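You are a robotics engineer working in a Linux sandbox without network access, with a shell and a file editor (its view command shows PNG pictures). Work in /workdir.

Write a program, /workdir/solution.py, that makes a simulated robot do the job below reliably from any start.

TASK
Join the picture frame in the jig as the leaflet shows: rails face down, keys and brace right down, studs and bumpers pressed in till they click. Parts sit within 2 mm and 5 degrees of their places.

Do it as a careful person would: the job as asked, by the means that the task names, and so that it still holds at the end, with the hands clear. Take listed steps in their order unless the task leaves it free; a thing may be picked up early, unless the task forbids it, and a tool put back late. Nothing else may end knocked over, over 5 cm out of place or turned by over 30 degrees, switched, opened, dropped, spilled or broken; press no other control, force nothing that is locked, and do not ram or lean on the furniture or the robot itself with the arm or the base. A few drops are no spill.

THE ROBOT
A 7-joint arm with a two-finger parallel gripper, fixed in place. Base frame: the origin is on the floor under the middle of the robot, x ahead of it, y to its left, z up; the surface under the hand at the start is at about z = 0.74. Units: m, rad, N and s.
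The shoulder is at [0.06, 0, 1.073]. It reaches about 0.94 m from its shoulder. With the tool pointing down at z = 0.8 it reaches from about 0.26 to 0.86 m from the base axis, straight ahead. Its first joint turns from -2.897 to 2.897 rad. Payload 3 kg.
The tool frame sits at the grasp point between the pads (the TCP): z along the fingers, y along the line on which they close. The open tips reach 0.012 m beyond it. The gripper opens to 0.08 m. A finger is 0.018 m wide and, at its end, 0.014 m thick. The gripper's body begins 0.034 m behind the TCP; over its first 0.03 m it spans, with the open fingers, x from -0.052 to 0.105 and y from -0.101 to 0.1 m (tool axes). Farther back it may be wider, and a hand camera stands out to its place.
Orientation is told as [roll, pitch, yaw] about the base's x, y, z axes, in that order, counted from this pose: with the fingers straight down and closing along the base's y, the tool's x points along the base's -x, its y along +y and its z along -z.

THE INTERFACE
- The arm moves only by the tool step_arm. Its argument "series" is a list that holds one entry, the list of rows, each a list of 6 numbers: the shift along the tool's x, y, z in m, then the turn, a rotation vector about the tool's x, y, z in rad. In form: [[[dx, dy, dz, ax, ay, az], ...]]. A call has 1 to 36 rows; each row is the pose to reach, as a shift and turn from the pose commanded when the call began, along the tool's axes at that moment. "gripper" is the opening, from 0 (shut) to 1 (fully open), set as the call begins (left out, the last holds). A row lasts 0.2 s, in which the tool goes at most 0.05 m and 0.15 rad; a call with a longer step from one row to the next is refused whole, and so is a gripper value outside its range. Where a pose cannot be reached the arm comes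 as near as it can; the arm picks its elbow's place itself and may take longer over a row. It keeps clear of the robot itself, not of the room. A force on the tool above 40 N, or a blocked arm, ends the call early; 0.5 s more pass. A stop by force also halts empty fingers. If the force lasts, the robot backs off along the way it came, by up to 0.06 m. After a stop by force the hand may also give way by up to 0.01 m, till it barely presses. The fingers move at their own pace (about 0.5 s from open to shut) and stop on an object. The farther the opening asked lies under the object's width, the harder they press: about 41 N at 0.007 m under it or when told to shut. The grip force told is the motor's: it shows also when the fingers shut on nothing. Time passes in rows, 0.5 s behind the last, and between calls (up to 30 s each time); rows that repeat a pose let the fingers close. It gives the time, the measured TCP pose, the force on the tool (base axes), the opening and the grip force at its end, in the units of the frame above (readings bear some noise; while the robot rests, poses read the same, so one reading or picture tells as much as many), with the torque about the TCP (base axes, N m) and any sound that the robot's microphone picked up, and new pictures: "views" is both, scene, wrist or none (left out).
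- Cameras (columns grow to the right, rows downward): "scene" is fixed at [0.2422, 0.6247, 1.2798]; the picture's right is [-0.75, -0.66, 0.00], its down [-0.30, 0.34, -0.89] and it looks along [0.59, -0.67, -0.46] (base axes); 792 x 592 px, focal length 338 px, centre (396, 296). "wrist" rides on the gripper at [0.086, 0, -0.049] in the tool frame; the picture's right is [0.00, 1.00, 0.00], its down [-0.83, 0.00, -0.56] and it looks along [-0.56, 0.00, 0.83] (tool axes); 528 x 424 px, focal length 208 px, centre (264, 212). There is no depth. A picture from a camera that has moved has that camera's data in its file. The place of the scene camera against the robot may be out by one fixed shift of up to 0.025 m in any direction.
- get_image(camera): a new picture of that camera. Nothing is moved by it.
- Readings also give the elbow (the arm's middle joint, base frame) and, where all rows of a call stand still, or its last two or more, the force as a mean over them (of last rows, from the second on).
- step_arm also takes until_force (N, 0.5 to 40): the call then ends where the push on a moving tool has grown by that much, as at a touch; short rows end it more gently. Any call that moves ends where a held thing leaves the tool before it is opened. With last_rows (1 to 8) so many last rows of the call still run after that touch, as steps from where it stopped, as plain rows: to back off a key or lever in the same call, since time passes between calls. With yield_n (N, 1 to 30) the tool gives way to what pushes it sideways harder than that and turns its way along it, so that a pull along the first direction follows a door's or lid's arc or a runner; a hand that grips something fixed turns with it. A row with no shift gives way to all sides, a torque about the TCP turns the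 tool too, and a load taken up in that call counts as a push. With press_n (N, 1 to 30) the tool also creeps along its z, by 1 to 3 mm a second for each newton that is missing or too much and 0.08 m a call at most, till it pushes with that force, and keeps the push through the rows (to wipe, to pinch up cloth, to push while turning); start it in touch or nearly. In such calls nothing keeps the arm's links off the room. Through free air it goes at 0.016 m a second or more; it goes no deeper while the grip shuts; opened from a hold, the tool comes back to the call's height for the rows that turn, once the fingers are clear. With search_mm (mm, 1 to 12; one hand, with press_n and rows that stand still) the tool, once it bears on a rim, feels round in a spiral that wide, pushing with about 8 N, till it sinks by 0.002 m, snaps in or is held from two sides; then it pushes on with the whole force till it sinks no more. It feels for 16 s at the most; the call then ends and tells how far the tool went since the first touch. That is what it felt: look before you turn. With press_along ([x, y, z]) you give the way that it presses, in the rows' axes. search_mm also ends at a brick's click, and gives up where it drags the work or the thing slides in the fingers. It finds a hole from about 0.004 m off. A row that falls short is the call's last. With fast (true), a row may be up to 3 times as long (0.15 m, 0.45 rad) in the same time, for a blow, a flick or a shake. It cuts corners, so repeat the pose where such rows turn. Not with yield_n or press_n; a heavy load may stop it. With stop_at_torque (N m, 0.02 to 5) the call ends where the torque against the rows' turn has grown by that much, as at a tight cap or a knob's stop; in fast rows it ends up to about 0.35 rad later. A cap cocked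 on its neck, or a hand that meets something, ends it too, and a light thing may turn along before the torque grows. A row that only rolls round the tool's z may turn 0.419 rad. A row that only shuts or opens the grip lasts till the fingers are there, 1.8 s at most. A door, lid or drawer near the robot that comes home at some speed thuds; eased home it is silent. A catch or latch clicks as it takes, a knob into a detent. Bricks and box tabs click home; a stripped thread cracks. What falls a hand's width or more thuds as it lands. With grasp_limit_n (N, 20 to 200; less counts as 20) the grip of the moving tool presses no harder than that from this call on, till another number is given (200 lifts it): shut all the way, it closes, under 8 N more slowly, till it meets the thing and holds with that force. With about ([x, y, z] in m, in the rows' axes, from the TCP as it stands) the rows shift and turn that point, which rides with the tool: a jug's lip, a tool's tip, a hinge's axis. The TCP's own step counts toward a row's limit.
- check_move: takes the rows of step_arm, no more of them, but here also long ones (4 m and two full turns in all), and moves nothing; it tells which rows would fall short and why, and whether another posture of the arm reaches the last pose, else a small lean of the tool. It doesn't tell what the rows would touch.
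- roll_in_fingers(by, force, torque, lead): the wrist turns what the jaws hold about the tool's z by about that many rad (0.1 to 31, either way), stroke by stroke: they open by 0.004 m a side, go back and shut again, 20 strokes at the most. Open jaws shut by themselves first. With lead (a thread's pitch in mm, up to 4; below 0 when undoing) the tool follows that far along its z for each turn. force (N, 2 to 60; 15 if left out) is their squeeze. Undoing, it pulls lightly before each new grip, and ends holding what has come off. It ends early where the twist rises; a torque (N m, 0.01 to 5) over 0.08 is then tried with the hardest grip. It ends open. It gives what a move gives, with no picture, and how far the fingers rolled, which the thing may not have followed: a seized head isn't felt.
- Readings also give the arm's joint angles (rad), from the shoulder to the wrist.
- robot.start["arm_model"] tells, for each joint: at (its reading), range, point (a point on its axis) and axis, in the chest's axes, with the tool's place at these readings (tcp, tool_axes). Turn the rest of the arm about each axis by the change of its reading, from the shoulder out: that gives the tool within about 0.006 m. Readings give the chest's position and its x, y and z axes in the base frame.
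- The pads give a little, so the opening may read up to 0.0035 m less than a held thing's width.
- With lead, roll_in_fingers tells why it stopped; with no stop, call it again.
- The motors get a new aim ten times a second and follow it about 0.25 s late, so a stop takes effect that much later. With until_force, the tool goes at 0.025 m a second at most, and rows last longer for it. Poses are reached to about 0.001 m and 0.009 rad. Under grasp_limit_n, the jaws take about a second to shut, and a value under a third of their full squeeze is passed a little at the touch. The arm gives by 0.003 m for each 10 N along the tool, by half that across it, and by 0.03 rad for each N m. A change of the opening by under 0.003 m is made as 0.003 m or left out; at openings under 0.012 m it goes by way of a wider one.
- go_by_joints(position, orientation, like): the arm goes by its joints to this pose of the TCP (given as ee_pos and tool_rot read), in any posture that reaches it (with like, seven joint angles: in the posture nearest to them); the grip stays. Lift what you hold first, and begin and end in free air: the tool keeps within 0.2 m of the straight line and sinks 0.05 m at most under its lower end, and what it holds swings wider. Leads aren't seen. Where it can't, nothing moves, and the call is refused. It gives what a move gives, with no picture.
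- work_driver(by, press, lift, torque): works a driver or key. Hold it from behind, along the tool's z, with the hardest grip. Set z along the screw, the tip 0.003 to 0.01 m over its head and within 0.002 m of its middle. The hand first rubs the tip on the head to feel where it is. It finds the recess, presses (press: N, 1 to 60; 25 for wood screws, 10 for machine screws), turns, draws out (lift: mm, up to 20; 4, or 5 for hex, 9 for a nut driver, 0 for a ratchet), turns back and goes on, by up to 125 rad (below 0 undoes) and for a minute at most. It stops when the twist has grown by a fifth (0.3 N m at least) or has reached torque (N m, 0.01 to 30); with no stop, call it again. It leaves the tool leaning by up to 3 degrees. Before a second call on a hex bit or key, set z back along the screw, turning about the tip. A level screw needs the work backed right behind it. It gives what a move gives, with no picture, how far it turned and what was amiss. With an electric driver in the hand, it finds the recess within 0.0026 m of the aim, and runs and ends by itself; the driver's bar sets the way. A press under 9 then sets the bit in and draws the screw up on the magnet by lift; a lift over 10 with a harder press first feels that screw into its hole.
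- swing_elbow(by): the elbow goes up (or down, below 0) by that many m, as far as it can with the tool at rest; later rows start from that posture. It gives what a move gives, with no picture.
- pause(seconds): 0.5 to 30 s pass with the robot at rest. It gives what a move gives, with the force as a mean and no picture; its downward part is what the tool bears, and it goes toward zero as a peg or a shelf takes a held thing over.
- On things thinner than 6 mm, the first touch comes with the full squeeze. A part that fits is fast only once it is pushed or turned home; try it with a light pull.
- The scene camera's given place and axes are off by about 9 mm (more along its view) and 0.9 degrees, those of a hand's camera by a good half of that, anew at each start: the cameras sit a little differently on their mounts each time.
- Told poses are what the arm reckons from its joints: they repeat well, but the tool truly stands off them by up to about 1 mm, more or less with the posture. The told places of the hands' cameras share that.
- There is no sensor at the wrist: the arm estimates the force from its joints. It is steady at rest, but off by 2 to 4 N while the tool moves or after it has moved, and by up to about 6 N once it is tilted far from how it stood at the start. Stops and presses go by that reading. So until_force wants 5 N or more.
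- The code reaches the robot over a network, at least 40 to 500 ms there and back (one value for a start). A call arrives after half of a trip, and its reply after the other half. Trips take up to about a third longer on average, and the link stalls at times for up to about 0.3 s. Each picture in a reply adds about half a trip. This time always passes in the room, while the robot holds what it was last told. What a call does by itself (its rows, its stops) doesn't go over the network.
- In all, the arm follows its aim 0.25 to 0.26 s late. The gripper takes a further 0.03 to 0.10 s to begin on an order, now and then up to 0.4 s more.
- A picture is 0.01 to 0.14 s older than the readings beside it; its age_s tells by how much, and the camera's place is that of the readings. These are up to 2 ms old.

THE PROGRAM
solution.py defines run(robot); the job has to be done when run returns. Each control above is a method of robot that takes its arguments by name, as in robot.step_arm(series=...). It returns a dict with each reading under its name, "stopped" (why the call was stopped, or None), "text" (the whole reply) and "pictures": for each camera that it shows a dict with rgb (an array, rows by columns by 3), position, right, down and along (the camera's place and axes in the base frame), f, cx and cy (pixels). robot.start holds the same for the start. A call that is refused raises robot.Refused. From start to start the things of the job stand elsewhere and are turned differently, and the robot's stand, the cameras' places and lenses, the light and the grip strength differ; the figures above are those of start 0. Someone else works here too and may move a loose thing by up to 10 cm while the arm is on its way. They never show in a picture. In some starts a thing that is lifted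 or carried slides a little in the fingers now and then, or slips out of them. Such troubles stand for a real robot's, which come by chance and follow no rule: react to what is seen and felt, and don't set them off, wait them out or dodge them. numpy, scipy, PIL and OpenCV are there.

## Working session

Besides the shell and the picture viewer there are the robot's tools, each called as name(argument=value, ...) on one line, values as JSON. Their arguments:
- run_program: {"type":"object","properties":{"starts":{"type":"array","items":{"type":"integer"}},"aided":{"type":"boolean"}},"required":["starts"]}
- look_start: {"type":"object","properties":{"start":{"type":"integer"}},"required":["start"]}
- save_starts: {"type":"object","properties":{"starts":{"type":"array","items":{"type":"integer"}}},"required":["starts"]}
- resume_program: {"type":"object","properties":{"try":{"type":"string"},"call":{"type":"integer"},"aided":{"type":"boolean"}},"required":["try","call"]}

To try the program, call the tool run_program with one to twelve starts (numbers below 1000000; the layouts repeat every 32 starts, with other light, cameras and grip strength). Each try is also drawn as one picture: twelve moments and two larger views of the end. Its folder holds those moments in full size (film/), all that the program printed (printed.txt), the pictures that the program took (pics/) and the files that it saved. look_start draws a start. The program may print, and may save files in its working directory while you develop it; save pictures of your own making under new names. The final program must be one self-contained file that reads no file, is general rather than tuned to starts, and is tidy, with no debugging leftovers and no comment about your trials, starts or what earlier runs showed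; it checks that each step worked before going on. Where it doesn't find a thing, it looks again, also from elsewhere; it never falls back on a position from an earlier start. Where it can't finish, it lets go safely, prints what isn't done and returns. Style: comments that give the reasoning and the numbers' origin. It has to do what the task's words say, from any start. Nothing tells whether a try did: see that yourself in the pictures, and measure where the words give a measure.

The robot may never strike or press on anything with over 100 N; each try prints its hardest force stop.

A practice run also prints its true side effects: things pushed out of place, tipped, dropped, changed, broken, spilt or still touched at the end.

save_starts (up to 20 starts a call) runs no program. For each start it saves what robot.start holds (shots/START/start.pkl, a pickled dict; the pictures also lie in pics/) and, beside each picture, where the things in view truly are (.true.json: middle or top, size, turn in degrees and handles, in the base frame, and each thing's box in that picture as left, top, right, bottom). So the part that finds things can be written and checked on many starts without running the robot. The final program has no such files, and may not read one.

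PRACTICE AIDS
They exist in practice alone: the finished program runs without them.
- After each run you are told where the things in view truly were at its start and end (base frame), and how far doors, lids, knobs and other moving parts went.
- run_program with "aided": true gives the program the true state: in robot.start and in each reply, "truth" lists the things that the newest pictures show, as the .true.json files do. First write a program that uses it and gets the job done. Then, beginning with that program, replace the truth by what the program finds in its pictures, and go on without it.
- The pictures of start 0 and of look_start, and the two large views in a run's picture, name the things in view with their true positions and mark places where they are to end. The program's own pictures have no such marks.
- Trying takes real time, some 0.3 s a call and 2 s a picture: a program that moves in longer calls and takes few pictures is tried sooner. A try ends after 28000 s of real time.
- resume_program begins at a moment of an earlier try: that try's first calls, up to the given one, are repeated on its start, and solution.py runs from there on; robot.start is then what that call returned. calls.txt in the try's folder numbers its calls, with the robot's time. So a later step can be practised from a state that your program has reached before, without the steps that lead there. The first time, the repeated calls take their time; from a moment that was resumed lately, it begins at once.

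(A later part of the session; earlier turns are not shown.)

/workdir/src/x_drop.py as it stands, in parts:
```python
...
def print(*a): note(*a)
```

run_program(starts=[35,39,44,50], aided=true)

```text
start 35: the program ran to its end; ended at 375 s after 152 calls; force stops 0; side effects: none; picture: runs/024_start35/film.png
truly, at the start (base frame, m): bottom rail middle [0.675, 0.471, 0.759], turned 0.0 degrees; plain rail middle [0.675, 0.396, 0.759], turned 0.0 degrees; short rail middle [0.715, 0.321, 0.759], turned 0.0 degrees; short rail middle [0.725, -0.124, 0.759], turned 0.0 degrees; dovetail key middle [0.56, -0.315, 0.768], turned -90.0 degrees; dovetail key middle [0.61, -0.315, 0.768], turned -90.0 degrees; dovetail key middle [0.66, -0.315, 0.768], turned -90.0 degrees; dovetail key middle [0.71, -0.315, 0.768], turned -90.0 degrees; pine brace middle [0.721, -0.246, 0.756], turned 91.0 degrees; hanging stud middle [0.469, -0.12, 0.748], turned -169.0 degrees; rubber bumper middle [0.522, 0.335, 0.759], turned 150.0 degrees; hanging stud middle [0.485, -0.168, 0.748], turned -122.0 degrees; rubber bumper middle [0.553, 0.246, 0.759], turned -134.0 degrees; corner jig middle [0.655, 0.07, 0.759], turned -90.0 degrees; green work board middle [0.675, 0.07, 0.751], turned -90.0 degrees
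truly, at the end (base frame, m): bottom rail middle [0.586, 0.07, 0.771], turned -90.0 degrees; plain rail middle [0.724, 0.07, 0.771], turned 90.0 degrees; short rail middle [0.655, 0.169, 0.771], turned -180.0 degrees; short rail middle [0.655, -0.029, 0.771], turned 0.0 degrees; dovetail key middle [0.56, -0.315, 0.768], turned -90.0 degrees; dovetail key middle [0.61, -0.315, 0.768], turned -90.0 degrees; dovetail key middle [0.66, -0.315, 0.768], turned -90.0 degrees; dovetail key middle [0.71, -0.315, 0.768], turned -90.0 degrees; pine brace middle [0.721, -0.246, 0.756], turned 91.0 degrees; hanging stud middle [0.469, -0.12, 0.748], turned -169.0 degrees; rubber bumper middle [0.522, 0.335, 0.759], turned 150.0 degrees; hanging stud middle [0.485, -0.168, 0.748], turned -122.0 degrees; rubber bumper middle [0.553, 0.246, 0.759], turned -134.0 degrees; corner jig middle [0.655, 0.07, 0.759], turned -90.0 degrees; green work board middle [0.675, 0.07, 0.751], turned -90.0 degrees; joining leaflet middle [0.945, 0.07, 0.873], turned -90.0 degrees

start 39: the program ran to its end; ended at 378 s after 159 calls; force stops 0; side effects: none; picture: runs/024_start39/film.png
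truly, at the start (base frame, m): bottom rail middle [0.25, 0.775, 0.759], turned 45.0 degrees; plain rail middle [0.303, 0.722, 0.759], turned 45.0 degrees; short rail middle [0.397, 0.691, 0.759], turned -105.0 degrees; short rail middle [0.706, 0.39, 0.759], turned 45.0 degrees; dovetail key middle [0.725, 0.138, 0.768], turned -45.0 degrees; dovetail key middle [0.76, 0.173, 0.768], turned -45.0 degrees; dovetail key middle [0.795, 0.209, 0.768], turned -45.0 degrees; dovetail key middle [0.831, 0.244, 0.768], turned -45.0 degrees; pine brace middle [0.771, 0.325, 0.756], turned -45.0 degrees; hanging stud middle [0.556, 0.206, 0.752], turned -145.0 degrees; rubber bumper middle [0.232, 0.574, 0.759], turned 25.0 degrees; hanging stud middle [0.582, 0.161, 0.748], turned -172.0 degrees; rubber bumper middle [0.336, 0.472, 0.759], turned 19.0 degrees; corner jig middle [0.52, 0.477, 0.759], turned -45.0 degrees; green work board middle [0.534, 0.491, 0.751], turned -45.0 degrees
truly, at the end (base frame, m): bottom rail middle [0.471, 0.428, 0.771], turned -45.0 degrees; plain rail middle [0.569, 0.526, 0.771], turned 135.0 degrees; short rail middle [0.45, 0.547, 0.771], turned -135.0 degrees; short rail middle [0.59, 0.408, 0.771], turned 45.0 degrees; dovetail key middle [0.725, 0.138, 0.768], turned -45.0 degrees; dovetail key middle [0.76, 0.173, 0.768], turned -45.0 degrees; dovetail key middle [0.795, 0.209, 0.768], turned -45.0 degrees; pine brace middle [0.771, 0.325, 0.756], turned -45.0 degrees; rubber bumper middle [0.232, 0.574, 0.759], turned 25.0 degrees; rubber bumper middle [0.336, 0.472, 0.759], turned 19.0 degrees; corner jig middle [0.52, 0.477, 0.759], turned -45.0 degrees; green work board middle [0.534, 0.491, 0.751], turned -45.0 degrees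; joining leaflet middle [0.725, 0.682, 0.873], turned -45.0 degrees

start 44: the program ran to its end; ended at 622 s after 241 calls; force stops 0; side effects: none; picture: runs/024_start44/film.png
truly, at the start (base frame, m): bottom rail middle [0.625, 0.421, 0.759], turned 0.0 degrees; plain rail middle [0.625, 0.346, 0.759], turned 0.0 degrees; short rail middle [0.665, 0.271, 0.759], turned 0.0 degrees; short rail middle [0.675, -0.174, 0.759], turned 0.0 degrees; dovetail key middle [0.51, -0.365, 0.768], turned -90.0 degrees; dovetail key middle [0.56, -0.365, 0.768], turned -90.0 degrees; dovetail key middle [0.61, -0.365, 0.768], turned -90.0 degrees; dovetail key middle [0.66, -0.365, 0.768], turned -90.0 degrees; pine brace middle [0.675, -0.265, 0.756], turned -90.0 degrees; hanging stud middle [0.406, -0.161, 0.748], turned 170.0 degrees; rubber bumper middle [0.45, 0.209, 0.75], turned -93.0 degrees; hanging stud middle [0.445, -0.29, 0.752], turned 145.0 degrees; rubber bumper middle [0.428, 0.147, 0.75], turned 7.0 degrees; corner jig middle [0.605, 0.02, 0.759], turned -90.0 degrees; green work board middle [0.625, 0.02, 0.751], turned -90.0 degrees
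truly, at the end (base frame, m): bottom rail middle [0.536, 0.02, 0.771], turned -90.0 degrees; plain rail middle [0.675, 0.02, 0.771], turned 90.0 degrees; short rail middle [0.605, 0.119, 0.771], turned -180.0 degrees; short rail middle [0.605, -0.079, 0.771], turned 0.0 degrees; dovetail key middle [0.51, -0.365, 0.768], turned -90.0 degrees; dovetail key middle [0.56, -0.365, 0.768], turned -90.0 degrees; dovetail key middle [0.61, -0.365, 0.768], turned -90.0 degrees; dovetail key middle [0.66, -0.365, 0.768], turned -90.0 degrees; pine brace middle [0.675, -0.265, 0.756], turned -90.0 degrees; hanging stud middle [0.406, -0.161, 0.748], turned 170.0 degrees; rubber bumper middle [0.45, 0.209, 0.75], turned -93.0 degrees; hanging stud middle [0.445, -0.29, 0.752], turned 145.0 degrees; rubber bumper middle [0.428, 0.147, 0.75], turned 7.0 degrees; corner jig middle [0.605, 0.02, 0.759], turned -90.0 degrees; green work board middle [0.625, 0.02, 0.751], turned -90.0 degrees; joining leaflet middle [0.895, 0.02, 0.873], turned -90.0 degrees

start 50: the program ran to its end; ended at 348 s after 150 calls; force stops 0; side effects: none; picture: runs/024_start50/film.png
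truly, at the start (base frame, m): bottom rail middle [0.693, 0.273, 0.759], turned -9.0 degrees; plain rail middle [0.675, 0.196, 0.759], turned 0.0 degrees; short rail middle [0.715, 0.121, 0.759], turned 0.0 degrees; short rail middle [0.725, -0.324, 0.759], turned 0.0 degrees; dovetail key middle [0.56, -0.515, 0.768], turned -90.0 degrees; dovetail key middle [0.61, -0.515, 0.768], turned -90.0 degrees; dovetail key middle [0.66, -0.515, 0.768], turned -90.0 degrees; dovetail key middle [0.71, -0.515, 0.768], turned -90.0 degrees; pine brace middle [0.725, -0.415, 0.756], turned -90.0 degrees; hanging stud middle [0.489, -0.29, 0.748], turned 152.0 degrees; rubber bumper middle [0.482, 0.08, 0.75], turned 72.0 degrees; hanging stud middle [0.585, -0.423, 0.757], turned 42.0 degrees; rubber bumper middle [0.569, 0.055, 0.759], turned -120.0 degrees; corner jig middle [0.655, -0.13, 0.759], turned -90.0 degrees; green work board middle [0.675, -0.13, 0.751], turned -90.0 degrees
truly, at the end (base frame, m): bottom rail middle [0.586, -0.13, 0.771], turned -90.0 degrees; plain rail middle [0.724, -0.13, 0.771], turned 90.0 degrees; short rail middle [0.655, -0.031, 0.771], turned 180.0 degrees; short rail middle [0.655, -0.229, 0.771], turned 0.0 degrees; dovetail key middle [0.56, -0.515, 0.768], turned -90.0 degrees; dovetail key middle [0.61, -0.515, 0.768], turned -90.0 degrees; dovetail key middle [0.66, -0.515, 0.768], turned -90.0 degrees; dovetail key middle [0.71, -0.515, 0.768], turned -90.0 degrees; pine brace middle [0.725, -0.415, 0.756], turned -90.0 degrees; hanging stud middle [0.489, -0.29, 0.748], turned 152.0 degrees; rubber bumper middle [0.482, 0.08, 0.75], turned 72.0 degrees; rubber bumper middle [0.569, 0.055, 0.759], turned -120.0 degrees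; corner jig middle [0.655, -0.13, 0.759], turned -90.0 degrees; green work board middle [0.675, -0.13, 0.751], turned -90.0 degrees; joining leaflet middle [0.945, -0.13, 0.873], turned -90.0 degrees
```

```bash
cd /workdir && cat > drops.py <<'E'
import sys,glob,re
for d in sorted(glob.glob(f'/workdir/runs/{sys.argv[1]}*')):
    out=[]
    for l in open(d+'/notes.txt'):
        w=l.split()
        if len(w)<2: continue
        if w[1]=='DROPPED': out.append('\n  %s drop %s'%(w[0],w[2]))
        elif w[1]=='TRUTH': out.append('tilt'+w[-1])
        elif w[1]=='drag': out.append('%s DRAG%s'%(w[0],re.findall(r'\[.*?\]',l)[-1].replace('  ',' ')))
        elif w[1]=='lay': out.append('lay'+w[-7][0] if 0 else 'lay')
        elif w[1]=='MISHAP' and 'slipped' not in l: out.append('%s !%s'%(w[0],' '.join(w[3:])[:40]))
        elif w[1]=='plate': out.append(' '.join(w[1:]))
        elif w[1]=='pressed' or w[1]=='touch': out.append('t'+w[2]) if w[1]=='touch' else None
        elif w[1] in('Giving','Traceback','cpu'): out.append('\n  '+l[:100].strip())
        elif 'passed its' in l: out.append(w[0]+' FORCE')
    print(d.split('/')[-1],' '.join(out))
E
python3 drops.py 024
```

```text
024_start35 plate -0.75 jig height 749.86 
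  #28 drop bottom tilt26 #33 !looked like a bottom rail is a plain rai #35 !looked like a bottom rail is a plain rai t-0.15 
  #64 drop plain t-0.05 
  #96 drop short tilt7 
  #109 drop short tilt21 t-0.30 t-0.40 
  #152 cpu 47.14
024_start39 plate 0.96 jig height 750.11 t-0.11 
  #45 drop plain tilt8 t-0.09 
  #76 drop short t-0.18 
  #107 drop short tilt90 lay #124 DRAG[-50.  0.3  0. ] #135 !short rail is not where it was t-0.42 
  #159 cpu 47.70
024_start44 plate 0.03 jig height 749.47 
  #27 drop bottom tilt4 t-0.19 
  #61 drop plain tilt109 #66 DRAG[47.7 14.99 0. ] tilt47 #74 DRAG[62.75 49.63 0. ] 
  #102 drop plain tilt4 t0.19 #127 !short rail is not where it was 
  #140 drop short tilt11 
  #154 drop short tilt20 t-0.24 
  #187 drop short tilt90 lay #204 DRAG[-50.   0.01  0. ] #216 !short rail is not where it was t0.33 
  #241 cpu 103.61
024_start50 plate 0.75 jig height 750.05 
  #28 drop bottom 
  #41 drop bottom tilt15 
  #54 drop bottom tilt25 
  #69 drop bottom tilt4 t-0.36 t-0.34 t-0.22 t-0.28 
  #150 cpu 51.08
```

```bash
cd /workdir && ls -la . src && wc -l src/*.py && cat build.sh && cat src/dev.py && cat src/x_drop.py
```

```text
.:
total 60600
drwxr-xr-x  9 agent agent     4096 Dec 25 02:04 .
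drwxr-xr-x 22 root  root      4096 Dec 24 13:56 ..
drwxr-xr-x  2 agent agent     4096 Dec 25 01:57 __pycache__
-rwxr-xr-x  1 agent agent      148 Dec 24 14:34 build.sh
-rw-r--r--  1 agent agent      272 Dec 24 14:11 cal0.npy
-rw-r--r--  1 agent agent     2708 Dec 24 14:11 cal0.py
-rw-r--r--  1 agent agent      272 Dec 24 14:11 cal0b.npy
-rw-r--r--  1 agent agent      589 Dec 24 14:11 cal1.py
drwxr-xr-x  2 agent agent     4096 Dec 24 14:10 d0
-rw-r--r--  1 agent agent 61741178 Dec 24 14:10 data0.pkl
-rw-r--r--  1 agent agent      909 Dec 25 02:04 drops.py
-rw-r--r--  1 agent agent     1432 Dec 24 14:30 dump2.py
-rw-r--r--  1 agent agent      544 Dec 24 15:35 ed.py
-rw-r--r--  1 agent agent     1470 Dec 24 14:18 explore.py
-rw-r--r--  1 agent agent     3060 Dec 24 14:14 fitgeo.py
-rw-r--r--  1 agent agent     2904 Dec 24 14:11 geo.py
-rw-r--r--  1 agent agent     1223 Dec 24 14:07 lib0.py
-rw-r--r--  1 agent agent      733 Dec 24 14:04 mont.py
-rw-r--r--  1 agent agent     1267 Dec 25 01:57 off.py
drwxr-xr-x  2 agent agent     4096 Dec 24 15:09 pics
-rw-r--r--  1 agent agent      646 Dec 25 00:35 resume.py
drwxr-xr-x 96 agent agent     4096 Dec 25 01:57 runs
drwxr-xr-x 34 agent agent     4096 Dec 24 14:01 shots
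-rw-r--r--  1 agent agent   109616 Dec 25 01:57 solution.py
drwxr-xr-x  2 agent agent     4096 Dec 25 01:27 src
drwxr-xr-x  3 agent agent     4096 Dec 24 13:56 start0
-rw-r--r--  1 agent agent     2330 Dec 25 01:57 summ.py
-rw-r--r--  1 agent agent     2889 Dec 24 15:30 t_cal.py
-rw-r--r--  1 agent agent     2056 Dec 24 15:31 t_cal2.py
-rw-r--r--  1 agent agent      718 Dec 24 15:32 t_cal3.py
-rw-r--r--  1 agent agent     2069 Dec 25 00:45 t_calib.py
-rw-r--r--  1 agent agent     1373 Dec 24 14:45 t_close.py
-rw-r--r--  1 agent agent     2036 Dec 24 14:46 t_dims.py
-rw-r--r--  1 agent agent     1164 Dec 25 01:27 t_find.py
-rw-r--r--  1 agent agent     1179 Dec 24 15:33 t_fing.py
-rw-r--r--  1 agent agent     1096 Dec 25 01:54 t_fing2.py
-rw-r--r--  1 agent agent      507 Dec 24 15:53 t_hist.py
-rw-r--r--  1 agent agent      299 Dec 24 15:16 t_inhand.py
-rw-r--r--  1 agent agent      955 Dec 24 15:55 t_jig.py
-rw-r--r--  1 agent agent     1075 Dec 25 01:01 t_keys.py
-rw-r--r--  1 agent agent     1266 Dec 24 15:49 t_leaf.py
-rw-r--r--  1 agent agent      519 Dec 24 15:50 t_leaf2.py
-rw-r--r--  1 agent agent      795 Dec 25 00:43 t_over.py
-rw-r--r--  1 agent agent     2486 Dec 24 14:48 t_plan.py
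-rw-r--r--  1 agent agent      634 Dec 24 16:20 t_push.py
-rw-r--r--  1 agent agent     1594 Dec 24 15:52 t_small.py
-rw-r--r--  1 agent agent      991 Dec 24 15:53 t_small2.py
-rw-r--r--  1 agent agent      810 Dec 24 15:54 t_small3.py
-rw-r--r--  1 agent agent      785 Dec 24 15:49 t_tint.py
-rw-r--r--  1 agent agent      260 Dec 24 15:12 t_txt.py
-rw-r--r--  1 agent agent      965 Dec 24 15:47 tile.py

src:
total 156
drwxr-xr-x 2 agent agent  4096 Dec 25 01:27 .
drwxr-xr-x 9 agent agent  4096 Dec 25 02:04 ..
-rw-r--r-- 1 agent agent  9816 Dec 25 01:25 a_shapes.py
-rw-r--r-- 1 agent agent 14270 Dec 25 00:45 b_view.py
-rw-r--r-- 1 agent agent  9029 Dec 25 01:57 c_arm.py
-rw-r--r-- 1 agent agent  8941 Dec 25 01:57 d_jig.py
-rw-r--r-- 1 agent agent  3456 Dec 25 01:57 dev.py
-rw-r--r-- 1 agent agent 17597 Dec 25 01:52 e_find.py
-rw-r--r-- 1 agent agent 15891 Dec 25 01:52 f_plan.py
-rw-r--r-- 1 agent agent 29154 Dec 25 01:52 g_job.py
-rw-r--r-- 1 agent agent  1022 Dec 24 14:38 x_collect.py
-rw-r--r-- 1 agent agent  1114 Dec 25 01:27 x_drag.py
-rw-r--r-- 1 agent agent  1462 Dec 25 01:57 x_drop.py
-rw-r--r-- 1 agent agent   278 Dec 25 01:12 x_push.py
-rw-r--r-- 1 agent agent  2117 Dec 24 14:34 x_touch.py
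-rw-r--r-- 1 agent agent  1742 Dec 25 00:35 x_wiggle.py
   236 src/a_shapes.py
   283 src/b_view.py
   193 src/c_arm.py
   179 src/d_jig.py
    62 src/dev.py
   332 src/e_find.py
   290 src/f_plan.py
   565 src/g_job.py
    20 src/x_collect.py
    16 src/x_drag.py
    35 src/x_drop.py
     8 src/x_push.py
    41 src/x_touch.py
    38 src/x_wiggle.py
  2298 total
#!/bin/bash
# build.sh main.py : development build
cd /workdir/src; cat [a-m]_*.py $1 dev.py > ../solution.py; python3 -m py_compile ../solution.py


# ---- development harness
import pickle as _pickle, time as _time, traceback as _tb
STD = {'stopped','text','time_s','ee_pos','tool_rot','contact_force','ft_torque','grip_width','gripper_force','joint angles','elbow',"joints allow a turn about the tool's z of",'chest position','chest axes','pictures','truth','mean force'}
_LOG = []
_F = [None]
def _fmt(a):
    if isinstance(a, np.ndarray): return np.array2string(a, precision=2, suppress_small=True, max_line_width=300, separator=' ')
    if isinstance(a, (float, np.floating)): return '%.2f' % a
    if isinstance(a, list): return '[' + ' '.join(_fmt(b) for b in a) + ']'
    return str(a)
def note(*a):
    s = '#%d ' % (len(_LOG) + _BASE[0]) + ' '.join(_fmt(x) for x in a)
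    if _F[0]: _F[0].write(s + '\n'); _F[0].flush()
    else: print(s)
class _Rec:
    def __init__(s, r):
        s._r = r; s.start = {**(RESUME[2] if RESUME else {}), **{k: v for k, v in r.start.items() if k != 'pictures' or not RESUME}}; s.Refused = r.Refused
    def __getattr__(s, n):
        f = getattr(s._r, n)
        def g(**k):
            r = f(**k); d = dict(r)
            d['pictures'] = {c: {**p, 'rgb': cv2.imencode('.png', p['rgb'])[1]} for c, p in (r.get('pictures') or {}).items()}
            _LOG.append((n, k, d)); return r
        return g
def save_state(job):
    a = job.arm; _pickle.dump((a.base, a.mount_error, a.told_mount, a.grey, [], a.offset), open('state.pkl', 'wb'))
_CK = {}
def checkpoint(job):
    a = job.arm
    _CK[len(_LOG) + _BASE[0]] = _pickle.dumps(dict(arm={k: v for k, v in vars(a).items() if k not in ('robot', 'reply', 'load')},
        load=a.load and (next(n for n, s in SHAPES.items() if s is a.load[0]), a.load[1]),
        loose=[(p.name, p.pose) for p in job.loose], seats=[s.part and s.part.pose for s in job.seats], lost_at=job.lost_at, jig=job.jig.pose, taken_for=job.taken_for and job.seats.index(job.taken_for), taken_at=job.taken_at))
    note('checkpoint')
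_BASE = [0]
RESUME = None
def resumed(job):
    if not RESUME: return False
    d = _pickle.loads(RESUME[1]); vars(job.arm).update(d['arm']); _BASE[0] = RESUME[0]
    job.arm.load = d['load'] and (SHAPES[d['load'][0]], d['load'][1])
    job.loose = [Part(*p) for p in d['loose']]; job.lost_at, job.taken_at = d['lost_at'], d['taken_at']
    job.shift_jig(d['jig']); job.taken_for = None if d['taken_for'] is None else job.seats[d['taken_for']]
    for s, T in zip(job.seats, d['seats']): s.part = None if T is None else Part(s.name, T, fixed=True)
    return True
_NM = {'key': 'dovetail key', 'brace': 'pine brace', 'stud': 'hanging stud', 'bumper': 'rubber bumper'}
def true_hold(arm, name):
    out = []
    for t in arm.reply.get('truth', []):
        if t['name'] == _NM.get(name, name) and arm.reply.get('pictures'):
            T = arm.tool @ arm.load[1]
            d = arm.tool[:3, :3].T @ (apply(arm.base, 1e3 * np.array(t['centre'])) - apply(T, arm.load[0].middle))
            if np.linalg.norm(d) < 25: out += ['TRUE', d.round(1), 'tilt', t['tilt'], 'vs', int(round(np.degrees(np.arccos(np.clip(T[2, 2], -1, 1)))))]
    return out
_run = run
def run(robot):
    _F[0] = open('notes.txt', 'w'); t = _time.process_time()
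    try: _run(_Rec(robot))
    except Exception: note(_tb.format_exc()); print(_tb.format_exc()[-600:])
    finally:
        note('cpu', _time.process_time() - t)
        _pickle.dump((dict(robot.start), _LOG), open('log.pkl', 'wb')); _pickle.dump(_CK, open('ck.pkl', 'wb'))


import random as _rnd
_R = _rnd.Random()
DROP = {'bottom rail': 0.4, 'plain rail': 0.4, 'short rail': 0.6}
UPTO = 4
_arm_run = Arm.run
def _dr(self, poses, opening=None, look=False, **options):
    name = self.load and next(n for n, s in SHAPES.items() if s is self.load[0])
    if name and len(poses) > 4 and apart(poses[0], poses[-1]) > 30 and not options and _R.random() < DROP.get(name, 0):
        k = _R.randrange(1 if name != 'short rail' else len(poses) // 3, len(poses) - 2)
        _arm_run(self, poses[:k])
        if self.stopped: return
        _arm_run(self, poses[k:k + 1], self.opening + 12)
        note('DROPPED', name, self.tool[:3, 3], np.degrees(yaw_of(self.tool)))
        _arm_run(self, [raised(self.tool, 25)]); _arm_run(self, [self.tool] * 2, 0)
        self.reply = dict(self.reply, stopped='the held thing left the tool')
        T = raised(self.tool, -25) @ self.load[1]
        return
    _arm_run(self, poses, opening, look, **options)
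Arm.run = _dr
_seats = all_seats
def all_seats(): return _seats()[:UPTO]
_find = Job.find
def _f(self, seat):
    lost = self.lost_at is not None
    try: return _find(self, seat)
    finally:
        if lost:
            for t in self.arm.reply.get('truth', []):
                if t.get('tilt') and any(w in t['name'] for w in ('rail', 'brace')): note('TRUTH', t['name'], apply(self.arm.base, 1e3 * np.array(t['centre'])), 'tilt', t['tilt'])
Job.find = _f
TRIES = 20

def print(*a): note(*a)
```

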